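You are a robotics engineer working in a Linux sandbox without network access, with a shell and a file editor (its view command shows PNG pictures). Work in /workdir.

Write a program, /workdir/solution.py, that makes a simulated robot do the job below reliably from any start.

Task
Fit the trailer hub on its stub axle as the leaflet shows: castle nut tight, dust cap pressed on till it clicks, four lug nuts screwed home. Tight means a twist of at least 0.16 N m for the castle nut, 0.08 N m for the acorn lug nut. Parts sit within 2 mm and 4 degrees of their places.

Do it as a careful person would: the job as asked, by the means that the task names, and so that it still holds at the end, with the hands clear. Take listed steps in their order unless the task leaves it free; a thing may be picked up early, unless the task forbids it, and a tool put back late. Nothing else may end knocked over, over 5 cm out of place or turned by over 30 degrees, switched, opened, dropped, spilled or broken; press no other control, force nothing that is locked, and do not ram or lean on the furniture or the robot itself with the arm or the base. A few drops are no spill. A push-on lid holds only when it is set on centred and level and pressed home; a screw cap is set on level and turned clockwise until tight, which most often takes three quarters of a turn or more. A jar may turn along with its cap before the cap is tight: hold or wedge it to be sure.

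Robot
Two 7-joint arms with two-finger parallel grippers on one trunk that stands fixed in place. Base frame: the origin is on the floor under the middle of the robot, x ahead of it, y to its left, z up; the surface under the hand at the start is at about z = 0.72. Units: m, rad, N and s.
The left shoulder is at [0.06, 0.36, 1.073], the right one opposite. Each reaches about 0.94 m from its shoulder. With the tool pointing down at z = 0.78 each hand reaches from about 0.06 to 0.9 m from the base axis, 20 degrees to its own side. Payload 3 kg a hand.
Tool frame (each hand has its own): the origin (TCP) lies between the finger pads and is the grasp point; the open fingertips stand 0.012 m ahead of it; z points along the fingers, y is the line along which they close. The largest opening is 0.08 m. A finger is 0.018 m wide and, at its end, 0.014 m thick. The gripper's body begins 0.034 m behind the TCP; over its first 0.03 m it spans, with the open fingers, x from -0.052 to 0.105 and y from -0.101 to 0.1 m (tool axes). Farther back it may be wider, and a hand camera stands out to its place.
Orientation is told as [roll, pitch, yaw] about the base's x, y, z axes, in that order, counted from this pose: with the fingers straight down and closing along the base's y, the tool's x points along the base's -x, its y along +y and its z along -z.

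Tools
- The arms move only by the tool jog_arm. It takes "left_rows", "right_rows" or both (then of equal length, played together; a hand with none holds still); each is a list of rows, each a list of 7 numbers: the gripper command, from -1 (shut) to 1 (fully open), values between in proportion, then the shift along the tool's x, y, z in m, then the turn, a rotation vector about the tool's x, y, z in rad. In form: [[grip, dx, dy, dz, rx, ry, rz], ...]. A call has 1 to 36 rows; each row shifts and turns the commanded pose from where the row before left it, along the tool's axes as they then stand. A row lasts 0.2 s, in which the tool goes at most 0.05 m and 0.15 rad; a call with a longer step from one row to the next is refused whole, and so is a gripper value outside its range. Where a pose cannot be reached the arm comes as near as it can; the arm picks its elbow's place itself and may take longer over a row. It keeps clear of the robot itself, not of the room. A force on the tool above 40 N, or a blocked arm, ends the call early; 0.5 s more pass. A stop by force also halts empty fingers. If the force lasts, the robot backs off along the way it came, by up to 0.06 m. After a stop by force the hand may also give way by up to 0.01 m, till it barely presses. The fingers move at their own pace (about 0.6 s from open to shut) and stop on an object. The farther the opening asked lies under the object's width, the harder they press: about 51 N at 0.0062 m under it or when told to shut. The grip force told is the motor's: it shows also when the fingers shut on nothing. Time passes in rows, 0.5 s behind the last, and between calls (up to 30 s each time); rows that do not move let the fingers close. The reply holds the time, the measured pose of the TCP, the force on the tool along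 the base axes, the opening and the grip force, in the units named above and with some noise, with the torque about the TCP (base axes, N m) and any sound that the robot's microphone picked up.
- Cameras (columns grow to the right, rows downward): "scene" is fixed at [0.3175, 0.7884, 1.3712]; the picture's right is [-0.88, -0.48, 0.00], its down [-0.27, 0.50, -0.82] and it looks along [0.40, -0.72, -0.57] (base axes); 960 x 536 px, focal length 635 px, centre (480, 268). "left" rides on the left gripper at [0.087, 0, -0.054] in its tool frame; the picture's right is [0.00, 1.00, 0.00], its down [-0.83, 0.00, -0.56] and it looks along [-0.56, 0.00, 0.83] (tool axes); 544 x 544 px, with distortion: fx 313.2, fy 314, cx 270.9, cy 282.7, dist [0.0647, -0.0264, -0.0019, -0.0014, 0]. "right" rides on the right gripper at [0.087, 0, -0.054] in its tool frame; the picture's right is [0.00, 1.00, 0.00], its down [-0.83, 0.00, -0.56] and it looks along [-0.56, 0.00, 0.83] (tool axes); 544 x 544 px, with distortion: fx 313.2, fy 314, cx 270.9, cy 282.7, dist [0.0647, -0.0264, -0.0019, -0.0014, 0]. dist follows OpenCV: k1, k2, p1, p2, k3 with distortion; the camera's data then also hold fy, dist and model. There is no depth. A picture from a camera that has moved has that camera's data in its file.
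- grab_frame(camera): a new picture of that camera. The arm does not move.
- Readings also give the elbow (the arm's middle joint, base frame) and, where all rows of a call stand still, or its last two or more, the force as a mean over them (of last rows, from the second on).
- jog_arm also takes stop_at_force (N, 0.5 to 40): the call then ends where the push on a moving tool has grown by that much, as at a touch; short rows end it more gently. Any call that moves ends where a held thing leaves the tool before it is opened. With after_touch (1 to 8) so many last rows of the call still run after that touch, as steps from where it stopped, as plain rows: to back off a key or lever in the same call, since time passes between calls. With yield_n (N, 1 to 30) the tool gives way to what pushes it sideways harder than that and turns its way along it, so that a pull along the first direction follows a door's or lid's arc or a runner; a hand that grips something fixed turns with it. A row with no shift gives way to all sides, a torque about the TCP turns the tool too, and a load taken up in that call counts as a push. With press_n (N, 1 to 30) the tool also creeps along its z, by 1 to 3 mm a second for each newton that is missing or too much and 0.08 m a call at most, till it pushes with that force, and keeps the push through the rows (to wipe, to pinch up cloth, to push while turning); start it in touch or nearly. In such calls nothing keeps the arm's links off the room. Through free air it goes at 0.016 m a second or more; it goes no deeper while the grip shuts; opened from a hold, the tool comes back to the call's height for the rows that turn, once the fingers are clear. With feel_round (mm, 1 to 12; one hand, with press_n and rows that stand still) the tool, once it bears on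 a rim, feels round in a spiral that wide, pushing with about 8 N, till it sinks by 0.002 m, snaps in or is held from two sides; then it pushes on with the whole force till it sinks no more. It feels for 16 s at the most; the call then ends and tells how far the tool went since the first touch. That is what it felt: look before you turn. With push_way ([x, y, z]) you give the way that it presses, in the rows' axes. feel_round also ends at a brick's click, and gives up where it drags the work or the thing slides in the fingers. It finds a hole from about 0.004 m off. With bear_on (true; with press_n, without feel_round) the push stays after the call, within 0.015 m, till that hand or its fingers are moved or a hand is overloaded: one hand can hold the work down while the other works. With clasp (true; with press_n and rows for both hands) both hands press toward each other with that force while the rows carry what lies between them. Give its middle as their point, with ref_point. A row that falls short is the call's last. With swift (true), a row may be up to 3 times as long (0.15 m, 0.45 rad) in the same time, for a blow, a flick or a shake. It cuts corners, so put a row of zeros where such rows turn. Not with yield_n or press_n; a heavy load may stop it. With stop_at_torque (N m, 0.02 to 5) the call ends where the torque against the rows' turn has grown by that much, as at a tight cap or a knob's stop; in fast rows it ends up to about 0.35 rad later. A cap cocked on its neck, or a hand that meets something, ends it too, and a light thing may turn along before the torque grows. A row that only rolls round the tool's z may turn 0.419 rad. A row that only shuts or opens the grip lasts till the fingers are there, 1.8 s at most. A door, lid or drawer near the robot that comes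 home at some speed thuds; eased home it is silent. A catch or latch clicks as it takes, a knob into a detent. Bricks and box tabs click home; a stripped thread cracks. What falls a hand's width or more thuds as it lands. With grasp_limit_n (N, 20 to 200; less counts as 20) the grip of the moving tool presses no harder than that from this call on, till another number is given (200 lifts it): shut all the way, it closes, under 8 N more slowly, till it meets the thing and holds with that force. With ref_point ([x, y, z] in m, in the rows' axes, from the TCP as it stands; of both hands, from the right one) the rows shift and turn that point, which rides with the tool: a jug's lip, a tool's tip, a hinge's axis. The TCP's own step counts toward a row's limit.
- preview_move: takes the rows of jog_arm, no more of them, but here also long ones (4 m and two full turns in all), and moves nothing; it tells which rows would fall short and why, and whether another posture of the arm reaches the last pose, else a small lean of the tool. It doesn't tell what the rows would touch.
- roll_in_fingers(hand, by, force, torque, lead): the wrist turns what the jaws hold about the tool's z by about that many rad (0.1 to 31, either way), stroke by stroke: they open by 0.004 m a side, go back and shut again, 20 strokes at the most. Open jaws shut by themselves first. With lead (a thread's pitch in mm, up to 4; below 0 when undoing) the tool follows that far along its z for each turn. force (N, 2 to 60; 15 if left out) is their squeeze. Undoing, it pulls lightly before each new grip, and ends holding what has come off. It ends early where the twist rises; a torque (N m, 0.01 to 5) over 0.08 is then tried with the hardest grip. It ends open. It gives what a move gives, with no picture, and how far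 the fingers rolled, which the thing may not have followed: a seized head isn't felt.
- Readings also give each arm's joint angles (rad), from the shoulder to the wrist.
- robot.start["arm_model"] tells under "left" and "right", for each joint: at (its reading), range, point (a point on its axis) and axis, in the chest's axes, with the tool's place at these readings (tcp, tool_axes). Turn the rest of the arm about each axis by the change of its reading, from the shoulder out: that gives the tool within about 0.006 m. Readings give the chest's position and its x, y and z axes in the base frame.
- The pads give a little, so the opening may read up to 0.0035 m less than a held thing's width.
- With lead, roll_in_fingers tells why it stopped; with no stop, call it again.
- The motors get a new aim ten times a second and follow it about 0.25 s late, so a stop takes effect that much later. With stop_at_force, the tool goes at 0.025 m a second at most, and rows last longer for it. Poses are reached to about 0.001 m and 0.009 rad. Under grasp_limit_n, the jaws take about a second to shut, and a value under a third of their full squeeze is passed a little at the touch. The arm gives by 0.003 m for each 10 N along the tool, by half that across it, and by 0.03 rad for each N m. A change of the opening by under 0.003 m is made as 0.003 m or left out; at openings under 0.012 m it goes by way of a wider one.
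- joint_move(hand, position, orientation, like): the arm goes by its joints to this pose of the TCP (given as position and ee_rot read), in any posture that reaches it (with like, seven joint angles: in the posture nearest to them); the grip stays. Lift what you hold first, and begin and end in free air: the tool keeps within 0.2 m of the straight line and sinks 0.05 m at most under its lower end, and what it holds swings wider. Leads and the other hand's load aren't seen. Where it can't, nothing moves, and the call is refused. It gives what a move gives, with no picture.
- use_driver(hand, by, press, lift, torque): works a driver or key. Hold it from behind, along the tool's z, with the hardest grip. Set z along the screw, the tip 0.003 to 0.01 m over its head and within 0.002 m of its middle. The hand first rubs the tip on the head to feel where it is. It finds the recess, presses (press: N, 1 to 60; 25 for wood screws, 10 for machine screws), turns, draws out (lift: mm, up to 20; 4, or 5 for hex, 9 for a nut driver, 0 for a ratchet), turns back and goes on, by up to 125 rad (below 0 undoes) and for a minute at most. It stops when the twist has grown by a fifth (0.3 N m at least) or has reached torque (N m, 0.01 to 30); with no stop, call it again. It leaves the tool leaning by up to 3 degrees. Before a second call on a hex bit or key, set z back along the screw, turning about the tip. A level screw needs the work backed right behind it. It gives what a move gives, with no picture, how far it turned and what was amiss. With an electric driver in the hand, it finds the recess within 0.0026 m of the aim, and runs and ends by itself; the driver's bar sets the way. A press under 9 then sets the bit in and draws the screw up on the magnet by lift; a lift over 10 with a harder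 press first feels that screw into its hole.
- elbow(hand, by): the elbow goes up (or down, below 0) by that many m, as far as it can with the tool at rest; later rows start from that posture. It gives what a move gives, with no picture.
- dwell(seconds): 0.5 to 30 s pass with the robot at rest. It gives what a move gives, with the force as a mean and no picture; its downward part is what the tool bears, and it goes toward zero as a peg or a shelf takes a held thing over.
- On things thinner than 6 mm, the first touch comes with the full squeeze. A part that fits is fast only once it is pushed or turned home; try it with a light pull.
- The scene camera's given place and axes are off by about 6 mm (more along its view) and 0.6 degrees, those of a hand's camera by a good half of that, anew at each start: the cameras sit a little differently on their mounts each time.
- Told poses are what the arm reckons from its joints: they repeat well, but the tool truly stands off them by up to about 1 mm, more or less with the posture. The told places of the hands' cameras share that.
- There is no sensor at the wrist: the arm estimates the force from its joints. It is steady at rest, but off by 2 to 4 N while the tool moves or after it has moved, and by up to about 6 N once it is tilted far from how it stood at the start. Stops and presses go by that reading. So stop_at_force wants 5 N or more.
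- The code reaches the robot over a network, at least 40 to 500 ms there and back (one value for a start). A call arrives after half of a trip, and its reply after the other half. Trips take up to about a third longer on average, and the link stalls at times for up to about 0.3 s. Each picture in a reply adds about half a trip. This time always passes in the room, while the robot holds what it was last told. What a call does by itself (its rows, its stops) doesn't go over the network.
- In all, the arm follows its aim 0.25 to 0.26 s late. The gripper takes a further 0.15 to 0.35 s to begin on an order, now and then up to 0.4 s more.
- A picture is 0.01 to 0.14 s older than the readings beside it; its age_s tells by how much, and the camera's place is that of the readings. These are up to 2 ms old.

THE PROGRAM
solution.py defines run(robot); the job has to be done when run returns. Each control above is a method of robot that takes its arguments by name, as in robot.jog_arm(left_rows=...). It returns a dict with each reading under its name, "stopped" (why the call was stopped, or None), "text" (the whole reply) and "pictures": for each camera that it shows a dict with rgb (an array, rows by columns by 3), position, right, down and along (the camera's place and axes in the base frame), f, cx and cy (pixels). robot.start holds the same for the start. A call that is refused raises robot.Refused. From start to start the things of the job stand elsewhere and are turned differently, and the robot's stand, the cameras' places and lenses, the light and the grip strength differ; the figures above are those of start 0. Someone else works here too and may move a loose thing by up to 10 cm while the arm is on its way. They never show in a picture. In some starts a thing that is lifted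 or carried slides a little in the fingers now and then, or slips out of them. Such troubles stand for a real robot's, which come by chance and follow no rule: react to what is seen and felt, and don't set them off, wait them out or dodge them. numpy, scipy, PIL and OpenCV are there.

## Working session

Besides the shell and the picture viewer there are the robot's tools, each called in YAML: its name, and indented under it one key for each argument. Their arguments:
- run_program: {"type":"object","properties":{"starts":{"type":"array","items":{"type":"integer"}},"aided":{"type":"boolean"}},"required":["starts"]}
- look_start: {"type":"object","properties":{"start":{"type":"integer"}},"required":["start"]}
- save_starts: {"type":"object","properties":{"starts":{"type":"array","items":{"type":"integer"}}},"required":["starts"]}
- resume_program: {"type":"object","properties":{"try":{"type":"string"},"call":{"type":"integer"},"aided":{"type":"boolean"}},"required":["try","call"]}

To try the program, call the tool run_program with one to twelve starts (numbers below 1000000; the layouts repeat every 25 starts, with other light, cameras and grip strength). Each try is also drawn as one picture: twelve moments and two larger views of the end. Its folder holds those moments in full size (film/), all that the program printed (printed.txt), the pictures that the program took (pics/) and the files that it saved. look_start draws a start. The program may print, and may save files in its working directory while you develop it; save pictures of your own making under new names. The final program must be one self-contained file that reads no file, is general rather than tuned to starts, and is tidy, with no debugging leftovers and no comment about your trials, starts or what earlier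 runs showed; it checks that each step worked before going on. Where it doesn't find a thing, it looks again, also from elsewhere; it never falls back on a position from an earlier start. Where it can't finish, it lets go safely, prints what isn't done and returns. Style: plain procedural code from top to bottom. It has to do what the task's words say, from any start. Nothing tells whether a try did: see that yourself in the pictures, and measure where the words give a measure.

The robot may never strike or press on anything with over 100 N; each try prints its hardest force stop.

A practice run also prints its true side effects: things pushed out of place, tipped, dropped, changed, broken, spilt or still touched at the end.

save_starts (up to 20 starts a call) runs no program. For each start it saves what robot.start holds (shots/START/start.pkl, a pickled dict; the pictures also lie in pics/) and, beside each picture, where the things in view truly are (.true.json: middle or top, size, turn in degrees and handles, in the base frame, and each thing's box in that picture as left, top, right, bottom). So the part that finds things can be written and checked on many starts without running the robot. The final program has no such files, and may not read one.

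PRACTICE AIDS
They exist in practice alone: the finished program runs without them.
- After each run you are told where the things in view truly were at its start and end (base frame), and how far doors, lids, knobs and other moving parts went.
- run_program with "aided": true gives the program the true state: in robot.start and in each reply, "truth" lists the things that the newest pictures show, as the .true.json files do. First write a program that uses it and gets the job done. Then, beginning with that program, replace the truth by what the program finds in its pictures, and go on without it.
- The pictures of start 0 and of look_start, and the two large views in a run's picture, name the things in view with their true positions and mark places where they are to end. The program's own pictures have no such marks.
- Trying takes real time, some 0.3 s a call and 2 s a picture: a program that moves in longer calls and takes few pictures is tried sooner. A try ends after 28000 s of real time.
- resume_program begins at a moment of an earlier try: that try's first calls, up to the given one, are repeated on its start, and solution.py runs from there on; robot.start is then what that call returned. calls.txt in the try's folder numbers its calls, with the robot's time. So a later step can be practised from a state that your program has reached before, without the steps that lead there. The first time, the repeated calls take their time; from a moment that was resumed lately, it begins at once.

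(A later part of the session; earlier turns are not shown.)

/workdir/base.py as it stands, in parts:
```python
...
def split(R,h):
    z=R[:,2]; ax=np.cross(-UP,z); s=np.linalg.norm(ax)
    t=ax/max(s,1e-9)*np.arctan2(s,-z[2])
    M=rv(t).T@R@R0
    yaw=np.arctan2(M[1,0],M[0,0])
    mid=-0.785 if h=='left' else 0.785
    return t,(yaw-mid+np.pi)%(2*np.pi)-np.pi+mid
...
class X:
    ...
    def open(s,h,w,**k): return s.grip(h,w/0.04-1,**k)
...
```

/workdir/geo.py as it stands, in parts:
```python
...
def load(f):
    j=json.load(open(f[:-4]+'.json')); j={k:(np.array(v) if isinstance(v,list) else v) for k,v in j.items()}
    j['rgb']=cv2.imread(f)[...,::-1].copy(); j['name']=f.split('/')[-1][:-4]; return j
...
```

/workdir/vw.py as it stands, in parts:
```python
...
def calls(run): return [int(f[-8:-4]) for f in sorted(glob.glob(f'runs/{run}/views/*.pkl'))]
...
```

```bash
cd /workdir && cat src/h_things.py src/k_lugs.py; cat exp/main.py; cat mk.sh
```

```text
# ---------------------------------------------------------------- keeping track of the parts

TILES = np.array([[x, y, 0] for x in range(-210, 160, 60) for y in range(-450, 460, 60)]) * MM
LOOKOUTS = np.array([[-130, -330, 0], [80, -330, 0], [80, -150, 0], [-130, -110, 0], [-130, 110, 0], [-130, 330, 0],
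                     [70, 300, 0], [100, 110, 0]]) * MM
STUD_CIRCLE = 50.8 * MM


def make_thing(kind, pose):
    """A part in a pose, with upright solids that enclose it."""
    place, axes = pose
    hull = placed(SHAPES[kind].hull, place, axes)
    solids = [[*place[:2], 0, 0, np.linalg.norm((hull - place)[:, :2], axis=1).max(), hull[:, 2].max()]]
    if kind == "hub" and axes[2, 2] > 0.99:
        pieces = [(0, 0, 30.5, 38), (0, 0, 42, -5.5)] + [(out, angle, radius, top) for angle in range(45, 360, 90)
                                                         for out, radius, top in ((42, 24, -5.5), (50.8, 11, 12))]
        solids = [[*(place + axes @ heading(angle * DEG) * out * MM)[:2], 0, 0, radius * MM, place[2] + top * MM]
                  for out, angle, radius, top in pieces]
    return SimpleNamespace(kind=kind, pose=pose, solids=np.array(solids), looked=None, sure=True)


def on_peg(kind):
    return PEGS[kind] + SHAPES[kind].foot * UP, UPRIGHT


def settled(kind, pose):
    """A fitted pose, made exact where the part lies flat on the ground or sits on its peg."""
    place, axes = pose
    if kind in ("seal", "washer") and axes[2, 2] < 0:
        axes = axes @ UPSIDE_DOWN
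    faces = [axes[:, 2], -axes[:, 2]] + [axes @ heading(angle * DEG) for angle in range(30, 360, 60) if "nut" in kind]
    face = max(faces, key=lambda normal: normal[2])
    if face[2] < np.cos(6 * DEG):
        return place, axes
    axes = turn(np.cross(face, UP)) @ axes
    heights = [resting(SHAPES[kind].hull, place, axes)[2]] + ([on_peg(kind)[0][2]] if kind in PEGS else [])
    height = min(heights, key=lambda height: abs(height - place[2]))
    return (np.append(place[:2], height) if abs(height - place[2]) < 2.5 * MM else place), axes


def lacking(job, kind):
    return job.todo.count(kind) - sum(thing.kind == kind for thing in job.loose)


def is_convincing(kind, fit):
    return fit.share > PARTS[kind].share and fit.score > 70


def is_taken(job, place):
    return any(np.linalg.norm(thing.pose[0] - place) < 11 * MM for thing in job.loose)


def perches(job, kind):
    """Where a ring may sit off the ground: on its peg or, once it has fallen, on another peg or part."""
    if job.setbacks < 2:
        return [on_peg(kind)[0]]
    tops = [peg for peg in PEGS.values() if not is_taken(job, peg)]
    tops += [np.append(thing.pose[0][:2], thing.solids[0, 5]) for thing in job.loose
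             if thing.kind in ("hub", "castle nut", "dust cap")]
    return [top + SHAPES[kind].foot * UP for top in tops]


def fit_perched(kind, views, place):
    near, angles = showing(views, place), (0, 12, 24, 36) + (156, 168, 180) * ("bearing" in kind)
    return max(refine(SHAPES[kind], (place, UPRIGHT), near, MM, 2 * DEG),
               fit_askew(kind, near, grid_round(place, 18 * MM, (0, 3 * MM)), angles), key=lambda fit: fit.share)


def note(job, views, kind, fit):
    """Count a part among the loose things, and leave it out of the views from now on."""
    job.loose.append(make_thing(kind, settled(kind, fit.pose)))
    job.loose[-1].sure = is_convincing(kind, fit)
    for view in views:
        hide(view, placed(1.1 * SHAPES[kind].hull, *fit.pose))


def recognise(job, views, tiles):
    """Add to the loose things those parts that show in the views and aren't accounted for yet."""
    for view in views:
        hide(view, block((-11, 11), (-11, 11), (20, 126), 200))
    for kind in (kind for kind in PEGS if lacking(job, kind)):
        fit = max((fit_perched(kind, views, place) for place in perches(job, kind)), key=lambda fit: fit.share)
        if fit.share > (0.3 if job.setbacks or job.empty else 0.2):
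            note(job, views, kind, fit)
    for view in views:
        for thing in job.loose + job.fitted:
            hide(view, placed(1.1 * SHAPES[thing.kind].hull, *thing.pose))
        for x, y, _, _, radius, top in FIXTURE[-len(PEGS):] / MM:
            hide(view, loft([(radius + 2, 0), (radius + 2, 8), (13, top)], (x, y)).reshape(-1, 3))
    # What is clear is noted first, so that it can't be mistaken for what is faint.
    for faint in (False, True):
        for kind in sorted(PARTS, key=lambda kind: -SHAPES[kind].radius):
            for fit in scan(job, kind, views, tiles, 4 + 2 * lacking(job, kind)) if lacking(job, kind) else []:
                place = fit.pose[0]
                tried = any(other == kind and np.linalg.norm(place - spot) < 15 * MM for other, spot in job.empty)
                good = fit.share > 0.6 * PARTS[kind].share if faint else is_convincing(kind, fit)
                if good and lacking(job, kind) and not (tried or is_taken(job, place)):
                    note(job, views, kind, fit)


def nearer_arm(job, place):
    return min(job.left, job.right, key=lambda arm: np.linalg.norm(place - arm.shoulder) - 0.06 * (arm is job.left))


def search(job, near=None, views=()):
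    """Look for the parts that are lacking, round a place or all over the bench."""
    views = list(views)
    targets = LOOKOUTS if near is None else [near * [1, 1, 0]]
    for target in targets:
        target = target + np.append(CHANCE.uniform(-20 * MM, 20 * MM, 2), 0)
        views += look_at(job, nearer_arm(job, target), target, 0.26, 2 if near is None else 4)
    recognise(job, views, TILES if near is None else TILES[np.linalg.norm(TILES - targets[0], axis=1) < 0.19])
    if near is None and any(lacking(job, kind) for kind in PARTS):
        job.empty = []
    job.unknown = ANY_PART if lacking(job, "hub") else ANY_PART[:0]


def inspect(job, arm, thing):
    """Look at a thing from close by. Gives it with its exact pose, or None where it isn't there."""
    kind, place = thing.kind, thing.pose[0]
    views = look_at(job, arm, place, 0.125 + 1.2 * SHAPES[kind].radius, 3, subject=thing)
    job.loose = [other for other in job.loose if other is not thing]
    fit = best_fit(kind, views, [thing.pose] + [pose for _, pose in guesses(job, kind, views, place, 12 * MM)[:6]], 2)
    if not is_convincing(kind, fit) or is_taken(job, fit.pose[0]):
        job.empty.append((kind, place))
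        return None
    thing = make_thing(kind, settled(kind, refine(SHAPES[kind], settled(kind, fit.pose), views, 0.5 * MM * (1 - UP),
                                                  DEG * UP, (1, 0, 0, 0)).pose))
    thing.looked = arm
    job.loose.append(thing)
    return thing


# ---------------------------------------------------------------- the lug nuts

# Each nut is screwed on at the same angle round the axle, where the left hand has room; the hub is turned to it.
WORK_ANGLE = 135 * DEG
STUD_TOP = 81.5 * MM
LUG_PITCH = 1.27 * MM
LUG_TAPS = np.array([[0, 0, 0], [1.5, 0, 0], [-1.5, 0, 0], [3, 0, 0], [-3, 0, 0], [0, 2, 0], [0, -2, 0]]) * MM


def at_stud(angle, height, swing):
    """The tool's pose with a nut between its fingertips, leaning away from the hub and swung round the stud."""
    axes = attitude(angle - np.pi + swing, 30 * DEG)
    return STUD_CIRCLE * heading(angle) + height * UP - 5 * MM * axes[:, 2], axes


def swung(angle, height, start, end, step):
    return [at_stud(angle, height, swing) for swing in np.linspace(start, end, int(abs(end - start) / step) + 2)[1:]]


def reach_stud(job, arm, pose, opening):
    """Bring the open fingers round a stud or its nut, from above."""
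    arm.opening = opening
    hover = (pose[0] - HOVER * pose[1][:, 2], pose[1])
    if not travel(job, arm, hover, route(arm, hover, pose), 4 * MM):
        return False
    move(arm, pose[0], step=10 * MM, stop_at_force=7)
    if np.linalg.norm(arm.place - pose[0]) < 3 * MM:
        arm.aim = pose if not arm.stopped else arm.aim
        return True
    leave_stud(arm, opening)
    return False


def leave_stud(arm, opening=34 * MM):
    arm.held = None
    set_fingers(arm, opening)
    shift(arm, -HOVER * arm.aim[1][:, 2], step=10 * MM)


def look_at_stud(job):
    """The angle of the stud that is nearest to the work angle, and the height of a nut on it, if there is one."""
    hub = next(thing for thing in job.fitted if thing.kind == "hub")
    views = []
    for _ in range(3):
        views += look_at(job, job.left, STUD_CIRCLE * heading(WORK_ANGLE) + 70 * MM * UP, 0.16, 3, views, hub)
        follow_board(job, views)
        fit = fit_upright("capped hub", views, np.zeros(3), np.array([PARTS["hub"].seat]))
        if fit.share > 0.17:
            break
    else:
        return None, None
    angle = WORK_ANGLE + wrapped(np.arctan2(fit.pose[1][1, 0], fit.pose[1][0, 0]), 90 * DEG)
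    stud = fit.pose[0] + STUD_CIRCLE * heading(angle)
    hub.solids = make_thing("hub", (hub.pose[0], turn(UP * (angle - 45 * DEG)))).solids
    hub.solids[3::2, 4:] = 12 * MM, 100 * MM
    nut = fit_upright("lug nut", views, stud, np.arange(76, 97, 2) * MM)
    return angle, nut.pose[0][2] if nut.share > 0.17 else None


def turn_hub(job, arm, angle, has_nut):
    """Take the stud that stands at an angle between the fingers and lead it round to the work angle."""
    height, width = 78 * MM, 26 * MM if has_nut else 15 * MM
    swing = np.clip(WORK_ANGLE - angle, -30 * DEG, 30 * DEG)
    if not reach_stud(job, arm, at_stud(angle, height, swing), width + 12 * MM):
        return
    set_fingers(arm, width)
    # A nut has more play between the fingers, so it is led a little beyond.
    sweep = WORK_ANGLE - angle + has_nut * np.clip(WORK_ANGLE - angle, -1.5 * DEG, 1.5 * DEG)
    shares = np.linspace(0, 1, int(abs(sweep) / (5 * DEG)) + 2)[1:]
    follow(arm, [at_stud(angle + share * sweep, height, swing * (1 - share)) for share in shares])
    set_fingers(arm, 0, grasp_limit_n=20)
    leave_stud(arm)


def set_nut_on_stud(job, arm, angle):
    """Lower the held nut onto the stud and give it a first turn."""
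    stud, rim, yaw = STUD_CIRCLE * heading(angle), STUD_TOP + SHAPES["lug nut"].foot, angle - np.pi
    if not bring_over(job, arm, stud + (rim + 10 * MM) * UP, yaw, 8 * MM):
        return False
    if not lower_onto(arm, rim - 2 * MM, rim, rim - 14 * MM, LUG_TAPS @ turn(UP * yaw).T):
        return False
    middle, pitch = arm.aim[0] + arm.aim[1] @ arm.held.pose[0], upright_pitch(arm.held.pose[1][:, 2])
    follow(arm, [holding_at(arm.held, middle, yaw - swing * DEG, pitch) for swing in (6, 12)])
    leave_stud(arm)
    return True


def run_down_nut(arm, angle, height, count):
    """Give the nut quick strokes of a sixth of a turn each."""
    for first in range(0, count, 3):
        level = height - first * LUG_PITCH / 6
        turning, back = (swung(angle, level, way * 30 * DEG, -way * 30 * DEG, 16 * DEG) for way in (1, -1))
        poses = back[-1:] + turning + turning[-1:] + back
        openings = [18 * MM] * (len(turning) + 1) + [29 * MM] * (len(back) + 1)
        repeats = min(3, count - first)
        if not follow(arm, poses * repeats, openings * repeats, swift=True, grasp_limit_n=200):
            return False
    return True


def tighten_nut(arm, angle, height):
    """Turn the nut on, stroke by stroke, till the twist rises twice running."""
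    swing, stops = 30 * DEG, 0
    for _ in range(22):
        set_fingers(arm, 0, grasp_limit_n=40)
        follow(arm, swung(angle, height, swing, min(-30 * DEG, swing - 20 * DEG), 5 * DEG), stop_at_torque=0.35)
        reached = wrapped(lean_and_yaw(arm, arm.place, arm.axes)[1] - angle + np.pi)
        stops = 0 if "torque" not in arm.stopped else 1 if swing - reached > 15 * DEG else stops + 1
        if stops == 2:
            return True
        set_fingers(arm, 29 * MM)
        swing = reached + 60 * DEG if reached < -20 * DEG else reached
        follow(arm, swung(angle, height, reached, swing, 7 * DEG))
    return False


def screw_home(job, arm, angle, height):
    """Screw down the nut that stands at a height on the stud."""
    seat = PARTS["lug nut"].seat
    if not reach_stud(job, arm, at_stud(angle, height, 30 * DEG), 34 * MM):
        return False
    count = int((height - seat - 1.2 * MM) / LUG_PITCH * 6)
    tight = run_down_nut(arm, angle, height, count) and tighten_nut(arm, angle, seat + 2 * MM)
    leave_stud(arm)
    return tight


def fit_lug_nuts(job):
    """Screw a nut home on each stud in turn, and leave the hub turned as the leaflet shows it."""
    arm, in_work, tight = job.left, False, False
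    for _ in range(40):
        angle, height = look_at_stud(job)
        if angle is None:
            return False
        home = height is not None and height < PARTS["lug nut"].seat + 2 * MM
        if in_work and tight and home:
            job.todo.remove("lug nut")
            in_work, job.setbacks = False, 0
        if job.todo and home and not in_work:
            turn_hub(job, arm, angle + 90 * DEG, False)
        elif abs(angle - WORK_ANGLE) > (8 if job.todo else 2) * DEG:
            turn_hub(job, arm, angle, height is not None)
        elif not job.todo:
            return True
        elif height is not None:
            in_work, tight = True, screw_home(job, arm, angle, height)
        elif fetch(job, "lug nut"):
            in_work, tight = set_nut_on_stud(job, arm, angle), False
            if not in_work:
                recover(job, arm)
        else:
            return False
    return False
# ---- dev harness round the real program
import functools as _ft, traceback as _tb, copy as _copy
EV=SimpleNamespace(f=None,depth=0,job=None,n=0,At=None)
LIMIT=2000
def ev(*a):
    global LIMIT
    if _time.time()-DEV.t0>LIMIT: LIMIT=1e9; raise RuntimeError('time limit')
    line=f"{DEV.calls} {int(DEV.clock)}s "+'  '*EV.depth+' '.join(str(x) for x in a); EV.f.write(line+'\n'); dlog(line)
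def mm(p): return '('+','.join('%.1f'%(x*1000) for x in p)+')'
def pstr(pose):
    z=pose[1][:,2]; return mm(pose[0])+' tilt%.0f dir%.0f'%(np.degrees(np.arccos(np.clip(z[2],-1,1))),np.degrees(np.arctan2(z[1],z[0])))
def tr(kind,place,arm=None):
    if not DEV.truth or EV.At is None: return ''
    t=true({'inner bearing':'bearing','outer bearing':'bearing','hub':'alloy'}.get(kind,kind.split()[0]),place+EV.At)
    if t and arm: return f" TRUE in hand {mm((np.array(t['centre'])-EV.At-arm.place)@arm.axes)} t{t['tilt']:.0f}"
    return f" TRUE d{mm(np.array(t['centre'])-EV.At-place)} y{t['yaw']:.0f} t{t['tilt']:.0f}" if t else ' TRUE -'
def desc(x):
    if isinstance(x,SimpleNamespace):
        if hasattr(x,'todo'): return ''
        if hasattr(x,'robot'): return x.name[0].upper()
        if hasattr(x,'options'): return f"plan[{x.thing.kind} {mm(x.thing.pose[0])} {x.arm.name[0].upper()} m={getattr(x,'mounting',None)} c={x.cost:.2f}]"
        if hasattr(x,'share'): return f"fit[{pstr(x.pose)} sh{x.share:.2f} sc{x.score:.0f}]"
        if hasattr(x,'solids'): return f"{x.kind}{pstr(x.pose)}"+tr(x.kind,x.pose[0])
        if hasattr(x,'opening'): return f"grasp[{mm(x.pose[0])} pitch{np.degrees(np.arcsin(x.pose[1][2,0])):.0f} o{x.opening*1000:.0f} c{x.cost:.2f}]"
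        return '.'
    if isinstance(x,np.ndarray): return mm(x) if x.shape==(3,) else '#'
    if isinstance(x,(list,tuple)): return '['+(desc(x[0]) if len(x)!=2 and len(x) else ' '.join(desc(y) for y in x))+(f' x{len(x)}' if len(x)>2 else '')+']'
    if isinstance(x,(float,np.floating)): return '%.4f'%x
    return str(x)[:20]
def wrap(name,enter=True):
    f=globals()[name]
    @_ft.wraps(f)
    def g(*a,**k):
        args=' '.join(desc(x) for x in a)
        if enter: ev('>',name,args)
        EV.depth+=1; t=_time.process_time()
        try: r=f(*a,**k)
        finally: EV.depth-=1
        t=_time.process_time()-t
        ev('<',name,'' if enter else args,'=',desc(r),f'cpu{t:.0f}' if t>3 else ''); return r
    globals()[name]=g
for _n in 'search inspect pick_up set_down recover fetch carry_out clear_behind_axle put_on_axle tighten_castle_nut press_cap_home bring_home look_on_spindle turn_over fit_on_axle set_nut_on_stud screw_home turn_hub push_down centre_seal'.split(): wrap(_n)
for _n in 'is_seated calibrate bring_over lower_onto lowest_height look_at_stud reach_stud run_down_nut tighten_nut'.split(): wrap(_n,False)
_refine=refine; LAST=[]
def refine(*a,**k):
    r=_refine(*a,**k); LAST.append(r); return r
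_see_held=see_held
def see_held(arm):
    LAST.clear(); before=arm.held.pose; r=_see_held(arm); b=max(LAST,key=lambda f:f.score); p=in_hand(arm,b.pose)
    ev('see_held',arm.held.kind,r,'was',mm(before[0]),'up%.0f'%np.degrees(upright_pitch(before[1][:,2])),'fit',mm(p[0]),'up%.0f'%np.degrees(upright_pitch(p[1][:,2])),'sh',' '.join('%.2f'%f.share for f in LAST),'sc%.0f'%b.score,'w%.1f'%(arm.width*1000),tr(arm.held.kind,arm.place+arm.axes@arm.held.pose[0],arm) if arm.held else ''); return r
INSP=[None]; _inspect=inspect
def inspect(job,arm,thing):
    INSP[0]=thing.pose; return _inspect(job,arm,thing)
_best_fit=best_fit
def best_fit(kind,views,poses,rounds=0):
    r=_best_fit(kind,views,poses,rounds)
    if rounds>1: ev('close',kind,desc(r),len(views),'views',tr(kind,r.pose[0]))
    return r
_fit_upright=fit_upright
def fit_upright(kind,views,place,heights):
    r=_fit_upright(kind,views,place,heights); ev('upright',kind,desc(r),'yaw%.0f'%np.degrees(np.arctan2(r.pose[1][1,0],r.pose[1][0,0])),len(views),'views',tr(kind,r.pose[0])); return r
_recognise=recognise
def recognise(job,views,tiles):
    n=len(job.loose); _recognise(job,views,tiles)
    for t in job.loose[n:]: ev('found',desc(t))
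    ev('lacking',[k for k in PARTS if lacking(job,k)],len(views),'views')
_follow=follow
def follow(arm,poses,openings=None,**o):
    r=_follow(arm,poses,openings,**o)
    h=[l for l in arm.text.split('\n') if 'heard' in l]
    if not r or h: ev('stop',arm.name[0],mm(arm.place),'goal',mm(poses[-1][0]),'F',arm.force,'w%.1f'%(arm.width*1000),str(arm.stopped)[:60],h or '')
    return r
_true_up=true_up
def true_up(arm,share):
    EV.errs.append(mm(arm.place-arm.aim[0])); _true_up(arm,share)
EV.errs=[]; _lower_onto=lower_onto
def lower_onto(arm,*a):
    EV.errs=[]; r=_lower_onto(arm,*a); ev('steer',*EV.errs[-4:],'end',mm(arm.place+arm.axes@arm.held.pose[0])); return r
_can_follow=can_follow
def can_follow(arm,poses):
    r=_can_follow(arm,poses)
    if not r: ev('cannot',arm.name[0],mm(poses[-1][0]))
    return r
_free_way=free_way
def free_way(job,arm,goal,*a,**k):
    w=_free_way(job,arm,goal,*a,**k)
    if arm.held and w: ev('way',' '.join('%.0f'%(p[0][2]*1000) for p in w))
    if not w: ev('noway',arm.name[0],mm(goal[0]))
    return w
_snap=snap
def snap(arm):
    v=_snap(arm); EV.n+=1; ev('snap',EV.n,arm.name[0],mm(arm.place)) if VERBOSE else None
    if EV.At is None and DEV.truth:
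        t=true('stub',np.zeros(3))
        if t: EV.At=np.array([*t['centre'][:2],BOARD_HEIGHT])
    _pickle.dump(dict(jpg=cv2.imencode('.jpg',v.rgb,[1,95])[1],pic={k:x for k,x in v.picture.items() if k not in('rgb','filled')},mount=arm.mount,origin=arm.origin,tool=(arm.place,arm.axes,arm.width),truth=DEV.truth,call=DEV.calls,held=arm.held,At=EV.At),open('views/%04d.pkl'%DEV.calls,'wb'))
    return v
VERBOSE=False
_search=search; EV.searches=0; MAX_SEARCHES=3
def search(job,near=None,views=()):
    EV.searches+=near is None
    if EV.searches>MAX_SEARCHES: raise RuntimeError('too many searches')
    return _search(job,near,views)
def checkpoint(job,tag):
    job.left.robot.dwell(seconds=0.5); r=job.left.robot; job.left.robot=job.right.robot=None
    _pickle.dump((job,EV.At),open('ck_%d.pkl'%DEV.calls,'wb')); job.left.robot=job.right.robot=r; ev('CHECKPOINT',tag)
_fit_on_axle=fit_on_axle
def fit_on_axle(job,kind):
    checkpoint(job,kind); r=_fit_on_axle(job,kind); print(kind.split()[0],int(DEV.clock),'ok' if r else 'FAILED',end='; '); return r
_fit_lug_nuts=fit_lug_nuts
def fit_lug_nuts(job):
    checkpoint(job,'lugs'); return _fit_lug_nuts(job)
_run=run; RESUME=None
def run(robot):
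    robot=Spy(robot); EV.f=open('ev.txt','w',buffering=1); _os.makedirs('views',exist_ok=True)
    try:
        if RESUME:
            job,EV.At=_pickle.load(open(RESUME,'rb')); job.left.robot=job.right.robot=robot
            print('done' if do_steps(job) else 'NOT DONE',job.todo)
        else: _run(robot)
    except Exception: print(_tb.format_exc()[-300:]); ev(_tb.format_exc())
    print('calls',DEV.calls,'clock',DEV.clock,'real',int(_time.time()-DEV.t0))
#!/bin/bash
# mk.sh EXPERIMENT : solution.py = src + dev + experiment
cd /workdir; cat src/*.py > full.py; cat full.py dev.py $1 > solution.py; python -c "import ast;ast.parse(open('solution.py').read())"; wc -l full.py
```

```bash
cd /workdir && ls runs/051_start413/pics | sed -n '1,6p;690,700p'; cat runs/051_start413/pics/$(ls runs/051_start413/pics | grep json | sed -n 200p); echo; cat runs/051_start413/printed.txt; cat vw.py; cat last.py; ls runs/051_start413/film; cat dev.py
```

```text
000_left.json
000_left.png
000_right.json
000_right.png
000_scene.json
000_scene.png
984_left.png
987_left.json
987_left.png
990_left.json
990_left.png
993_left.json
993_left.png
996_left.json
996_left.png
999_left.json
999_left.png
{"position": [0.6295, 0.3655, 0.8414], "right": [0.9389, 0.3442, -0.0014], "down": [0.2867, -0.7797, 0.5567], "along": [0.1905, -0.523, -0.8307], "f": 313.2, "cx": 270.9, "cy": 282.7, "fy": 314.0, "dist": [0.0647, -0.0264, -0.0019, -0.0014, 0], "model": "radial", "age_s": 0.074}
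The castle nut has left the hand; looking for it.
The lug nut has left the hand; looking for it.
The lug nut has left the hand; looking for it.
The lug nut has left the hand; looking for it.
Not done: lug nut, lug nut
import sys,glob,pickle,cv2,numpy as np
import full
from full import *
np.set_printoptions(precision=2,suppress=True,linewidth=200)
def load(run,call):
    d=pickle.load(open(glob.glob(f'runs/{run}/views/{call:04d}.pkl')[0],'rb'))
    if not d['mount'].any():
        e=next(e for c in calls(run) if c>call for e in [pickle.load(open(f'runs/{run}/views/{c:04d}.pkl','rb'))] if e['mount'].any() and hands(run)[c]==hands(run)[call]); d['mount'],old,d['origin']=e['mount'],d['origin'],e['origin']; d['tool']=(d['tool'][0]+old-d['origin'],*d['tool'][1:])
    rgb=cv2.imdecode(d['jpg'],1); pic=dict(d['pic'],rgb=rgb); pic['filled']=straightened(pic)['filled']
    v=make_view(pic,d['mount'],d['origin']); add_edges(v,*d['tool']); v.tool=d['tool']; v.held=d['held']; v.truth=d['truth']; v.At=d['At']; v.call=call
    return v
import functools
@functools.cache
def hands(run): return {int(l.split()[0]):l.split()[2] for l in open(f'runs/{run}/log.txt') if ' grab_frame ' in l and l[0]!='#'}
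def calls(run): return [int(f[-8:-4]) for f in sorted(glob.glob(f'runs/{run}/views/*.pkl'))]
def crop(v,c,rr,size=400,gamma=0.8):
    uv=project(v,c); px=rr*313/np.linalg.norm(v.place-c); k=size/(2*px)
    M=np.array([[k,0,size/2-k*uv[0]],[0,k,size/2-k*uv[1]]]); im=cv2.warpAffine(v.rgb,M,(size,size),flags=cv2.INTER_CUBIC)
    return (255*(im/255.)**gamma).astype(np.uint8)[...,::-1].copy(),M
def over(im,M,v,kind,pose,col=(0,255,0)):
    for u in project(v,placed(outline(SHAPES[kind],pose,v,1000)[0],*pose)):
        q=M@[u[0],u[1],1]; cv2.circle(im,(int(round(q[0])),int(round(q[1]))),1,col,-1)
    return im
def held_pose(v): return v.tool[0]+v.tool[1]@v.held.pose[0],v.tool[1]@v.held.pose[1]
def truths(v,name): return [(np.array(t['centre'])-v.At,t['yaw'],t['tilt']) for t in v.truth if name in t['name']]
def sheet(ims,cols,path='v/a.png'):
    ims=list(ims)
    while len(ims)%cols: ims.append(np.zeros_like(ims[0]))
    cv2.imwrite(path,np.vstack([np.hstack(ims[i:i+cols]) for i in range(0,len(ims),cols)]))
if __name__=='__main__':
    ims=[]; mode=sys.argv[1]
    for a in sys.argv[2:]:
        run,cs=a.split(':')
        for c in cs.split(','):
            v=load(run,int(c))
            if mode=='held':
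                p=held_pose(v); im,M=crop(v,p[0],max(SHAPES[v.held.kind].radius*1.5,0.03)); over(im,M,v,v.held.kind,p)
            elif mode=='full': im=cv2.resize((255*(v.rgb/255.)**0.8).astype(np.uint8)[...,::-1],(400,400),interpolation=cv2.INTER_AREA)
            else:
                x=[float(t) for t in mode.split(',')]; im,M=crop(v,np.array(x[:3])*MM,x[3]*MM)
            cv2.putText(im,f'{run}:{c}',(4,14),0,0.45,(0,255,255),1); ims.append(im)
    sheet(ims,min(len(ims),3 if len(ims)<7 else 4))
import sys,glob,re
from PIL import Image,ImageDraw
rows=[]
for d in sys.argv[1:]:
    d=glob.glob(f'runs/*_start{d}')[-1]
    fs=sorted(glob.glob(d+'/pics/*_left.png'),key=lambda f:int(f.split('/')[-1].split('_')[0]))[-3:]
    ims=[Image.open(f).convert('RGB').crop((92,72,452,432)) for f in fs]
    sc=Image.open(sorted(glob.glob(d+'/film/*.png'))[-1]).convert('RGB'); ims.append(sc.resize((645,360)))
    row=Image.new('RGB',(1725,360)); x=0
    for im in ims: row.paste(im,(x,0)); x+=im.width
    ImageDraw.Draw(row).text((4,4),d,fill='yellow'); rows.append(row)
out=Image.new('RGB',(1725,360*len(rows)))
for i,r in enumerate(rows): out.paste(r,(0,360*i))
out.save('v/a.png')
00_0s.png
01_57s.png
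02_138s.png
03_214s.png
04_341s.png
05_527s.png
06_863s.png
07_1070s.png
08_1321s.png
09_1636s.png
10_2014s.png
11_2474s.png
# appended to experiments only
import time as _time, pickle as _pickle, os as _os
np.set_printoptions(precision=4,suppress=True,linewidth=220)
DEV=SimpleNamespace(calls=0,truth=[],clock=0,t0=_time.time(),log=None,pics=0)
class Spy:
    def __init__(s,robot):
        s.r=robot; s.start=robot.start; s.Refused=robot.Refused; DEV.log=open('log.txt','w',buffering=1); s.note(robot.start)
    def note(s,q):
        t=q.get('truth')
        if t: DEV.truth=t['things'] if isinstance(t,dict) else t
    def __getattr__(s,n):
        def f(**k):
            q=getattr(s.r,n)(**k); DEV.calls+=1; s.note(q)
            h='right' if 'right_rows' in k or k.get('hand')=='right' else 'left'
            if 'clock' in q and h+'_position' in q:
                DEV.clock=q['clock']; DEV.last=q
                ex=[l for l in q['text'].split('\n') if not l.startswith(('stops so far','left_','right_','clock','chest','left joints allow','right joints allow','stopped'))]
                DEV.log.write(f"{DEV.calls} {q['clock']} {n} {h[0]} n={len(k.get(h+'_rows',[]))} { {a:b for a,b in k.items() if 'rows' not in a and a!='hand'} or ''} p{q[h+'_position']} r{q[h+'_ee_rot']} F{q[h+'_force']} T{q[h+'_ft_torque']} w{q[h+'_width']} g{q[h+'_grip_force']} q{q[h+'_joint angles']} {q['stopped'] or ''} {ex or ''}\n")
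            else: DEV.log.write(f"{DEV.calls} {n} {k.get('camera','')} {q['text'][:300] if n=='preview_move' else ''}\n")
            return q
        return f
def dlog(*a): DEV.log.write('# '+' '.join(str(x) for x in a)+'\n')
def dprint(*a): print(DEV.calls,int(DEV.clock),*a); dlog(*a)
def true(name,near):
    L=[t for t in DEV.truth if name in t['name']]
    return min(L,key=lambda t:np.linalg.norm(np.array(t['centre'])-near)) if L else None
def tstr(name,near):
    t=true(name,near); return f"{name} {t['centre']} y{t['yaw']} t{t['tilt']}" if t else name+' -'
```

```bash
cd /workdir && cat > seq.py <<'E'
import sys,glob,json,re,numpy as np
d=glob.glob(f'runs/*_start{sys.argv[1]}')[-1] if '_' not in sys.argv[1] else 'runs/'+sys.argv[1]
a,b=int(sys.argv[2]),int(sys.argv[3])
L=[l.split() for l in open(d+'/calls.txt')]
P={int(f.split('/')[-1].split('_')[0]):f for f in glob.glob(d+'/pics/*.json')}
out=[]
for l in L:
    n=int(l[0])
    if a<=n<=b:
        if n in P:
            j=json.load(open(P[n])); p=np.array(j['position']); al=np.array(j['along']); g=p+al*(0.732-p[2])/al[2]
            out.append(f"\n{n} {float(l[1]):.0f}s {P[n].split('_')[-1][0].upper()} cam({p[0]*1e3:.0f},{p[1]*1e3:.0f},{p[2]*1e3-732:.0f})")
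        else: out.append({'jog_arm':'j','preview_move':'p','joint_move':'JM'}.get(l[3],l[3]))
print(' '.join(out).replace('\n','| '))
E
python seq.py 413 470 1150
```

```text
j grab_frame p j grab_frame p j grab_frame j j j p | 482 734s L cam(681,89,254) grab_frame j | 485 736s L cam(750,207,254) j j j j | 490 742s R cam(693,-134,154) p j | 493 748s R cam(802,-226,154) j j | 496 754s R cam(879,-135,153) p j | 499 755s R cam(741,-208,115) p j grab_frame p j grab_frame p j grab_frame p j grab_frame p | 513 775s L cam(634,-11,156) grab_frame p | 516 780s L cam(745,80,156) grab_frame p | 519 784s L cam(816,-43,155) grab_frame p | 522 792s L cam(659,-61,120) grab_frame j j j p j | 529 804s L cam(678,119,224) j j j j j j j j j p p j j JM p | 545 825s L cam(669,119,263) grab_frame p | 548 828s L cam(783,216,263) grab_frame p | 551 830s L cam(685,233,203) grab_frame p | 554 834s L cam(609,155,176) j j | 557 854s L cam(654,24,202) j j j | 561 889s L cam(568,18,130) j j | 564 915s L cam(639,116,148) j j | 567 924s L cam(732,31,106) j j | 570 930s L cam(654,69,157) j j j j j | 576 943s L cam(655,228,84) j j j j j j j j j j j j j j j j j | 594 985s L cam(685,233,203) j j | 597 994s L cam(609,156,176) j j | 600 998s L cam(654,25,202) j j j j j p j grab_frame p j grab_frame p j grab_frame p j j j j j j j p j grab_frame p j grab_frame p j grab_frame j JM p j grab_frame p j grab_frame p j grab_frame p j grab_frame j j j p j j j j j JM p j grab_frame | 659 1106s L cam(660,212,203) j grab_frame | 662 1110s L cam(816,226,237) j grab_frame | 665 1118s L cam(741,158,230) j grab_frame j j j p j j j p j | 677 1133s L cam(660,212,203) p j | 680 1136s L cam(815,226,237) p j | 683 1140s L cam(741,159,231) p j grab_frame p | 688 1148s R cam(534,136,131) grab_frame p | 691 1151s R cam(655,66,130)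 grab_frame p | 694 1154s R cam(689,163,130) grab_frame j JM | 698 1166s R cam(529,118,107) j grab_frame p j grab_frame p j grab_frame p j grab_frame j | 711 1193s L cam(530,108,131) j j | 714 1196s L cam(650,178,131) j JM | 717 1203s L cam(686,81,131) j grab_frame | 720 1208s L cam(634,104,157) j grab_frame p j grab_frame p j grab_frame j JM | 731 1236s L cam(699,220,216) j grab_frame | 734 1240s L cam(475,220,216) j grab_frame | 737 1244s L cam(437,1,171) j grab_frame | 740 1254s L cam(572,115,261) j grab_frame | 743 1260s L cam(646,185,204) j j | 746 1263s L cam(709,273,176) j j | 749 1269s L cam(835,192,236) j j JM p | 754 1288s R cam(473,94,115) grab_frame p | 757 1293s R cam(567,14,116) grab_frame p | 760 1297s R cam(629,121,116) grab_frame p j | 764 1308s R cam(467,97,94) j j j p j grab_frame j grab_frame j | 774 1322s L cam(424,90,218) j j | 777 1325s L cam(597,234,218) j j | 780 1329s L cam(768,91,172) j p | 783 1330s L cam(590,98,261) j j JM p | 788 1341s R cam(719,-261,117) grab_frame p | 791 1344s R cam(814,-340,117) grab_frame p | 794 1346s R cam(881,-261,117) grab_frame p j | 798 1353s R cam(801,-317,128) j j j j j j j j j j j j | 811 1443s L cam(587,-142,106) j j | 814 1449s L cam(681,-211,155) j j | 817 1457s L cam(694,-78,128) j j | 820 1464s L cam(694,-211,159) j j j j j | 826 1477s L cam(649,227,98) j j | 829 1484s L cam(650,226,85) j j j j j j j j j j j j j j j j | 846 1520s L cam(685,232,204) j j | 849 1523s L cam(609,155,176) j j | 852 1526s L cam(654,24,201) j grab_frame p j grab_frame p j grab_frame p j j j j j j j p j grab_frame p j grab_frame p j grab_frame j JM p j grab_frame p j grab_frame p j grab_frame j JM p j grab_frame p j grab_frame p j grab_frame p j grab_frame p j grab_frame p j grab_frame p j grab_frame p | 913 1638s L cam(645,184,203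) grab_frame p | 916 1641s L cam(708,272,176) grab_frame p | 919 1644s L cam(741,158,231) grab_frame p j grab_frame p j grab_frame p j grab_frame p | 931 1669s L cam(661,213,203) grab_frame p | 934 1671s L cam(816,227,237) grab_frame p | 937 1674s L cam(741,158,231) grab_frame p j grab_frame | 942 1677s R cam(598,10,108) j grab_frame | 945 1689s R cam(682,-61,107) JM p | 948 1693s R cam(712,43,156) grab_frame p j grab_frame | 953 1696s L cam(569,41,216) j grab_frame | 956 1699s L cam(781,96,247) j grab_frame | 959 1705s L cam(616,211,171) JM p | 962 1711s L cam(618,-129,172) grab_frame p | 965 1714s L cam(666,33,220) grab_frame p | 968 1716s L cam(700,228,219) grab_frame p j | 972 1720s L cam(886,160,220) p j | 975 1722s L cam(864,147,246) p j | 978 1725s L cam(748,310,171) p j | 981 1727s L cam(636,117,216) p j | 984 1730s L cam(684,-53,171) p j | 987 1732s L cam(698,149,148) p j | 990 1736s L cam(652,290,107) p j | 993 1738s L cam(774,313,130) p j | 996 1741s L cam(796,307,215) j JM | 999 1763s L cam(584,230,215) j grab_frame | 1002 1767s L cam(610,86,216) j grab_frame | 1005 1770s L cam(708,168,260) j grab_frame p j | 1010 1779s R cam(485,-217,214) j j | 1013 1785s R cam(657,-360,214) j j | 1016 1788s R cam(869,-239,259) p j | 1019 1790s R cam(826,-415,168) p j grab_frame p | 1024 1796s L cam(650,-23,172) grab_frame p | 1027 1799s L cam(813,171,170) grab_frame j | 1030 1809s L cam(628,160,216) p j | 1033 1812s L cam(517,-34,217) p j | 1036 1815s L cam(511,198,217) p j grab_frame | 1040 1818s L cam(576,373,216) j grab_frame | 1043 1820s L cam(568,587,216) j grab_frame | 1046 1824s L cam(528,366,216) j grab_frame | 1049 1827s L cam(736,337,216) j grab_frame | 1052 1836s L cam(774,557,216) JM p | 1055 1841s L cam(792,366,216) grab_frame p | 1058 1844s L cam(753,145,216)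 grab_frame p j grab_frame | 1063 1848s R cam(487,-250,116) j grab_frame | 1066 1850s R cam(582,-331,117) j grab_frame | 1069 1854s R cam(677,-251,91) j grab_frame | 1072 1857s R cam(499,-283,110) j grab_frame p j grab_frame p j grab_frame | 1081 1867s R cam(433,-286,214) j grab_frame | 1084 1869s R cam(644,-361,214) j grab_frame | 1087 1876s R cam(767,-235,168) JM p | 1090 1882s R cam(585,-247,259) grab_frame p j grab_frame | 1095 1885s L cam(514,479,124) j grab_frame p | 1099 1890s L cam(610,560,124) grab_frame p | 1102 1892s L cam(697,517,99) grab_frame p | 1105 1896s L cam(724,563,216) grab_frame p | 1108 1898s L cam(500,565,216) grab_frame p | 1111 1901s L cam(538,343,216) grab_frame p | 1114 1903s L cam(602,454,261) grab_frame p j grab_frame | 1119 1907s R cam(516,-238,121) j grab_frame | 1122 1909s R cam(610,-317,122) j grab_frame | 1125 1934s R cam(705,-238,96) j grab_frame | 1128 1938s R cam(725,-300,214) j grab_frame | 1131 1942s R cam(514,-377,215) j grab_frame | 1134 1946s R cam(475,-157,214) j grab_frame | 1137 1947s R cam(572,-238,258) j grab_frame | 1140 1951s R cam(505,-106,214) j grab_frame | 1143 1954s R cam(544,-326,214) j grab_frame | 1146 1966s R cam(770,-344,215) j j | 1149 1975s R cam(731,-124,214) p
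```

```bash
cd /workdir && cat > seq.py <<'E'
import sys,glob,json,re,numpy as np
from PIL import Image,ImageDraw
def table(d):
    d=glob.glob(f'runs/*_start{d}')[-1] if '_' not in d else 'runs/'+d
    L=[l.split() for l in open(d+'/calls.txt')]
    F=sorted([f for f in glob.glob(d+'/pics/*.json') if '/000_' not in f],key=lambda f:int(f.split('/')[-1].split('_')[0]))
    G=[int(l[0]) for l in L if l[3]=='grab_frame']
    assert len(F)==len(G),(len(F),len(G))
    return L,dict(zip(G,F))
if __name__=='__main__':
    L,P=table(sys.argv[1])
    if sys.argv[2]=='show':
        cs=[int(c) for c in sys.argv[3:]]; n=min(len(cs),4 if len(cs)>6 else 3); s=400 if n==4 else 500
        out=Image.new('RGB',(s*n,s*((len(cs)+n-1)//n)))
        for i,c in enumerate(cs):
            im=Image.open(P[c][:-4]+'png').convert('RGB').resize((s,s),Image.LANCZOS); ImageDraw.Draw(im).text((4,4),str(c),fill='yellow'); out.paste(im,(s*(i%n),s*(i//n)))
        out.save('v/a.png'); sys.exit()
    a,b=int(sys.argv[2]),int(sys.argv[3]); out=[]
    for l in L:
        n=int(l[0])
        if a<=n<=b:
            if n in P:
                j=json.load(open(P[n])); p=np.array(j['position']); al=np.array(j['along']); g=p+al*(0.732-p[2])/al[2]
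                out.append(f" {n}:{float(l[1]):.0f}s{P[n].split('_')[-1][0].upper()}({p[0]*1e3:.0f},{p[1]*1e3:.0f},{p[2]*1e3-732:.0f}) ")
            else: out.append({'jog_arm':'j','preview_move':'p','joint_move':'M'}.get(l[3],'['+l[3]+']'))
    print(''.join(out))
E
python seq.py 413 440 900
```

```text
j 441:667sL(750,207,254) jMpj 446:676sR(693,-134,154) pj 449:680sR(802,-226,154) pj 452:682sR(879,-135,153) pj 455:687sR(741,-208,115) jjjpjjjjjMpj 468:711sL(634,-11,156) pj 471:715sL(745,80,156) pj 474:718sL(816,-43,155) pj 477:726sL(659,-61,120) jjjpj 483:734sL(678,119,224) jjjjjjjpjjjjjpj 499:755sL(669,119,263) pj 502:759sL(783,216,263) pj 505:761sL(685,233,203) pj 508:764sL(609,155,176) pj 511:767sL(654,24,202) pj 514:775sL(568,18,130) pj 517:780sL(639,116,148) pj 520:784sL(732,31,106) pj 523:792sL(654,69,157) jjjpj 529:804sL(655,228,84) jjjjjjjjjppjjMpj 546:825sL(685,233,203) pj 549:828sL(609,156,176) pj 552:830sL(654,25,202) pjjjjjjjjjjjjjjjjjjjjjjjjjjjjjjjjjjjjjjjjjjjjjjjjjjjjpj 608:1005sL(660,212,203) pj 611:1009sL(816,226,237) pj 614:1011sL(741,158,230) pjjjjjjjpj 625:1030sL(660,212,203) pj 628:1033sL(815,226,237) pj 631:1036sL(741,159,231) jMpj 636:1057sR(534,136,131) pj 639:1061sR(655,66,130) pj 642:1064sR(689,163,130) pj 645:1076sR(529,118,107) jjjpjjjjjMpj 658:1106sL(530,108,131) pj 661:1110sL(650,178,131) pj 664:1113sL(686,81,131) pj 667:1120sL(634,104,157) jjjpjjjpj 677:1133sL(699,220,216) pj 680:1136sL(475,220,216) pj 683:1140sL(437,1,171) pj 686:1142sL(572,115,261) pj 689:1148sL(646,185,204) pj 692:1151sL(709,273,176) pj 695:1154sL(835,192,236) jMpj 700:1171sR(473,94,115) pj 703:1174sR(567,14,116) pj 706:1178sR(629,121,116) pj 709:1189sR(467,97,94) jjjjjjMpj 719:1207sL(424,90,218) pj 722:1211sL(597,234,218) pj 725:1214sL(768,91,172) pj 728:1216sL(590,98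,261) jMpj 733:1240sR(719,-261,117) pj 736:1244sR(814,-340,117) pj 739:1246sR(881,-261,117) pj 742:1257sR(801,-317,128) jjjpjjjjjMpj 755:1288sL(587,-142,106) pj 758:1293sL(681,-211,155) pj 761:1297sL(694,-78,128) pj 764:1308sL(694,-211,159) jjjpj 770:1319sL(649,227,98) j 772:1321sL(650,226,85) jjjjjjjjjppjjMpj 789:1341sL(685,232,204) pj 792:1344sL(609,155,176) pj 795:1346sL(654,24,201) pjjjjjjjjjjjjjjjjjjjjjjjjjjjjjjjjjjjjjjjjjjjjjjjjjjjjjjjpj 854:1528sL(645,184,203) pj 857:1530sL(708,272,176) pj 860:1534sL(741,158,231) pjjjjjjjpj 871:1553sL(661,213,203) pj 874:1556sL(816,227,237) pj 877:1559sL(741,158,231) jMpj 882:1580sR(598,10,108) pj 885:1583sR(682,-61,107) pj 888:1587sR(712,43,156) jMpj 893:1599sL(569,41,216) pj 896:1604sL(781,96,247) pj 899:1607sL(616,211,171) p
```

```bash
cd /workdir && python seq.py 413 show 636 645 658 667 677 683 700 703 709 719 722 728
```

```text
(no output)
```

View /workdir/v/a.png

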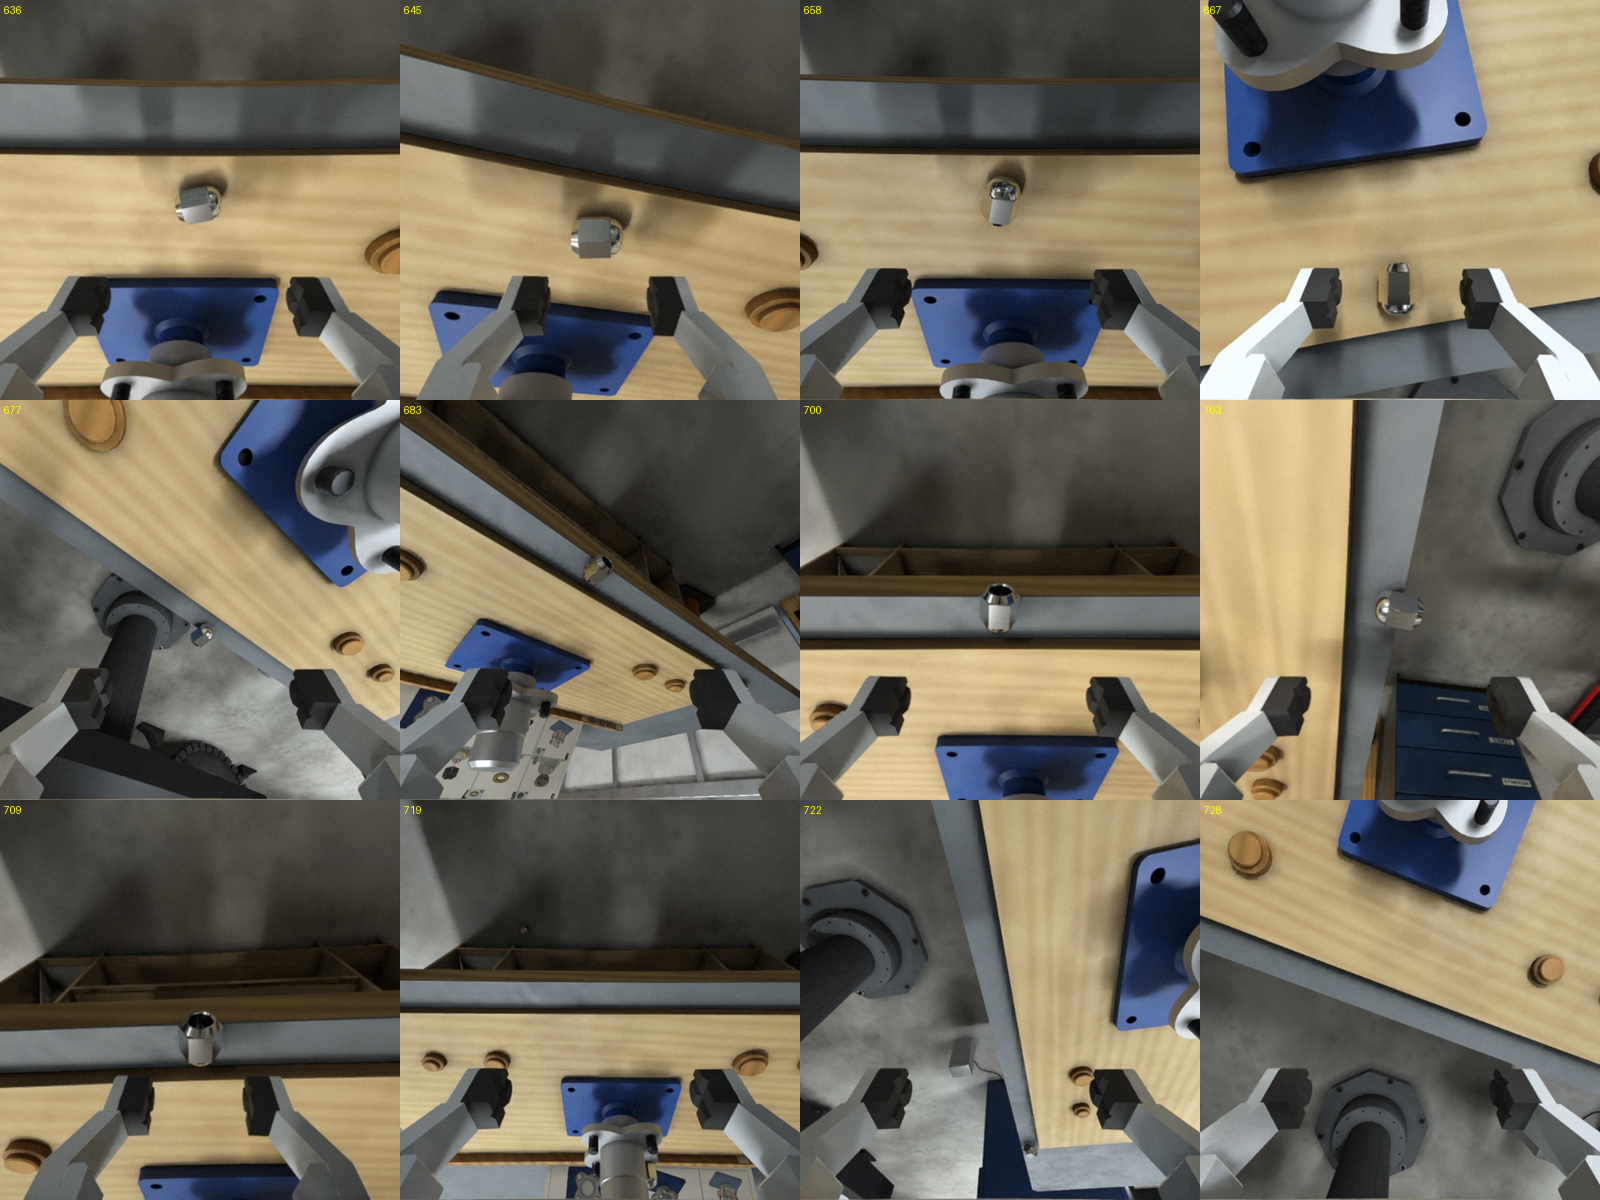

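```bash
cd /workdir && python seq.py 413 876 1200; python seq.py 413 show 722 882 885 893 899 
```

```text
j 877:1559sL(741,158,231) jMpj 882:1580sR(598,10,108) pj 885:1583sR(682,-61,107) pj 888:1587sR(712,43,156) jMpj 893:1599sL(569,41,216) pj 896:1604sL(781,96,247) pj 899:1607sL(616,211,171) pj 902:1612sL(618,-129,172) pj 905:1629sL(666,33,220) pj 908:1632sL(700,228,219) pj 911:1636sL(886,160,220) pj 914:1638sL(864,147,246) pj 917:1641sL(748,310,171) pj 920:1644sL(636,117,216) pj 923:1647sL(684,-53,171) pj 926:1662sL(698,149,148) pj 929:1666sL(652,290,107) pj 932:1669sL(774,313,130) pj 935:1671sL(796,307,215) pj 938:1674sL(584,230,215) pj 941:1677sL(610,86,216) pj 944:1678sL(708,168,260) jMpj 949:1693sR(485,-217,214) pj 952:1696sR(657,-360,214) pj 955:1698sR(869,-239,259) pj 958:1702sR(826,-415,168) jMpj 963:1711sL(650,-23,172) pj 966:1714sL(813,171,170) pj 969:1716sL(628,160,216) pj 972:1720sL(517,-34,217) pj 975:1722sL(511,198,217) pj 978:1725sL(576,373,216) pj 981:1727sL(568,587,216) pj 984:1730sL(528,366,216) pj 987:1732sL(736,337,216) pj 990:1736sL(774,557,216) pj 993:1738sL(792,366,216) pj 996:1741sL(753,145,216) jMpj 1001:1767sR(487,-250,116) pj 1004:1770sR(582,-331,117) pj 1007:1773sR(677,-251,91) pj 1010:1779sR(499,-283,110) jjjjjjpj 1019:1790sR(433,-286,214) pj 1022:1793sR(644,-361,214) pj 1025:1796sR(767,-235,168) pj 1028:1799sR(585,-247,259) jMpj 1033:1812sL(514,479,124) pj 1036:1815sL(610,560,124) pj 1039:1818sL(697,517,99) pj 1042:1820sL(724,563,216) pj 1045:1824sL(500,565,216) pj 1048:1827sL(538,343,216) pj 1051:1829sL(602,454,261) jMpj 1056:1841sR(516,-238,121) pj 1059:1844sR(610,-317,122) pj 1062:1848sR(705,-238,96) pj 1065:1850sR(725,-300,214) pj 1068:1854sR(514,-377,215) pj 1071:1857sR(475,-157,214) pj 1074:1859sR(572,-238,258) pj 1077:1864sR(505,-106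,214) pj 1080:1867sR(544,-326,214) pj 1083:1869sR(770,-344,215) pj 1086:1872sR(731,-124,214) jMpj 1091:1882sL(653,-41,171) pj 1094:1884sL(752,130,171) pj 1097:1887sL(571,154,217) pj 1100:1890sL(533,-67,216) pj 1103:1892sL(511,154,217) pj 1106:1896sL(550,374,216) pj 1109:1898sL(552,588,216) pj 1112:1901sL(514,368,216) pj 1115:1903sL(706,338,216) pj 1118:1906sL(744,559,216) pj 1121:1909sL(784,409,171) pj 1124:1913sL(744,189,216) pj 1127:1938sL(651,285,112) pj 1130:1942sL(753,192,154) pj 1133:1945sL(772,309,135) pj 1136:1947sL(779,302,216) pj 1139:1951sL(568,224,216) pj 1142:1953sL(633,48,216) pj 1145:1955sL(696,157,260) pjj 1149:1975sL(940,470,147) pj 1152:1977sL(939,475,180) pj 1155:1979sL(940,467,144) pj 1158:1989sL(811,488,91) jjjjpj 1165:2005sL(926,482,168) pj 1168:2010sL(782,474,143) pj 1171:2012sL(814,388,143) pj 1174:2014sL(734,407,170) pj 1177:2020sL(934,487,260) pj 1180:2025sL(768,600,171) pj 1183:2026sL(734,541,171) pj 1186:2039sL(606,7,104) pj 1189:2043sL(701,92,144) pj 1192:2048sL(689,-62,102) pj 1195:2052sL(604,-54,216) pj 1198:2054sL(604,136,216) pj
```

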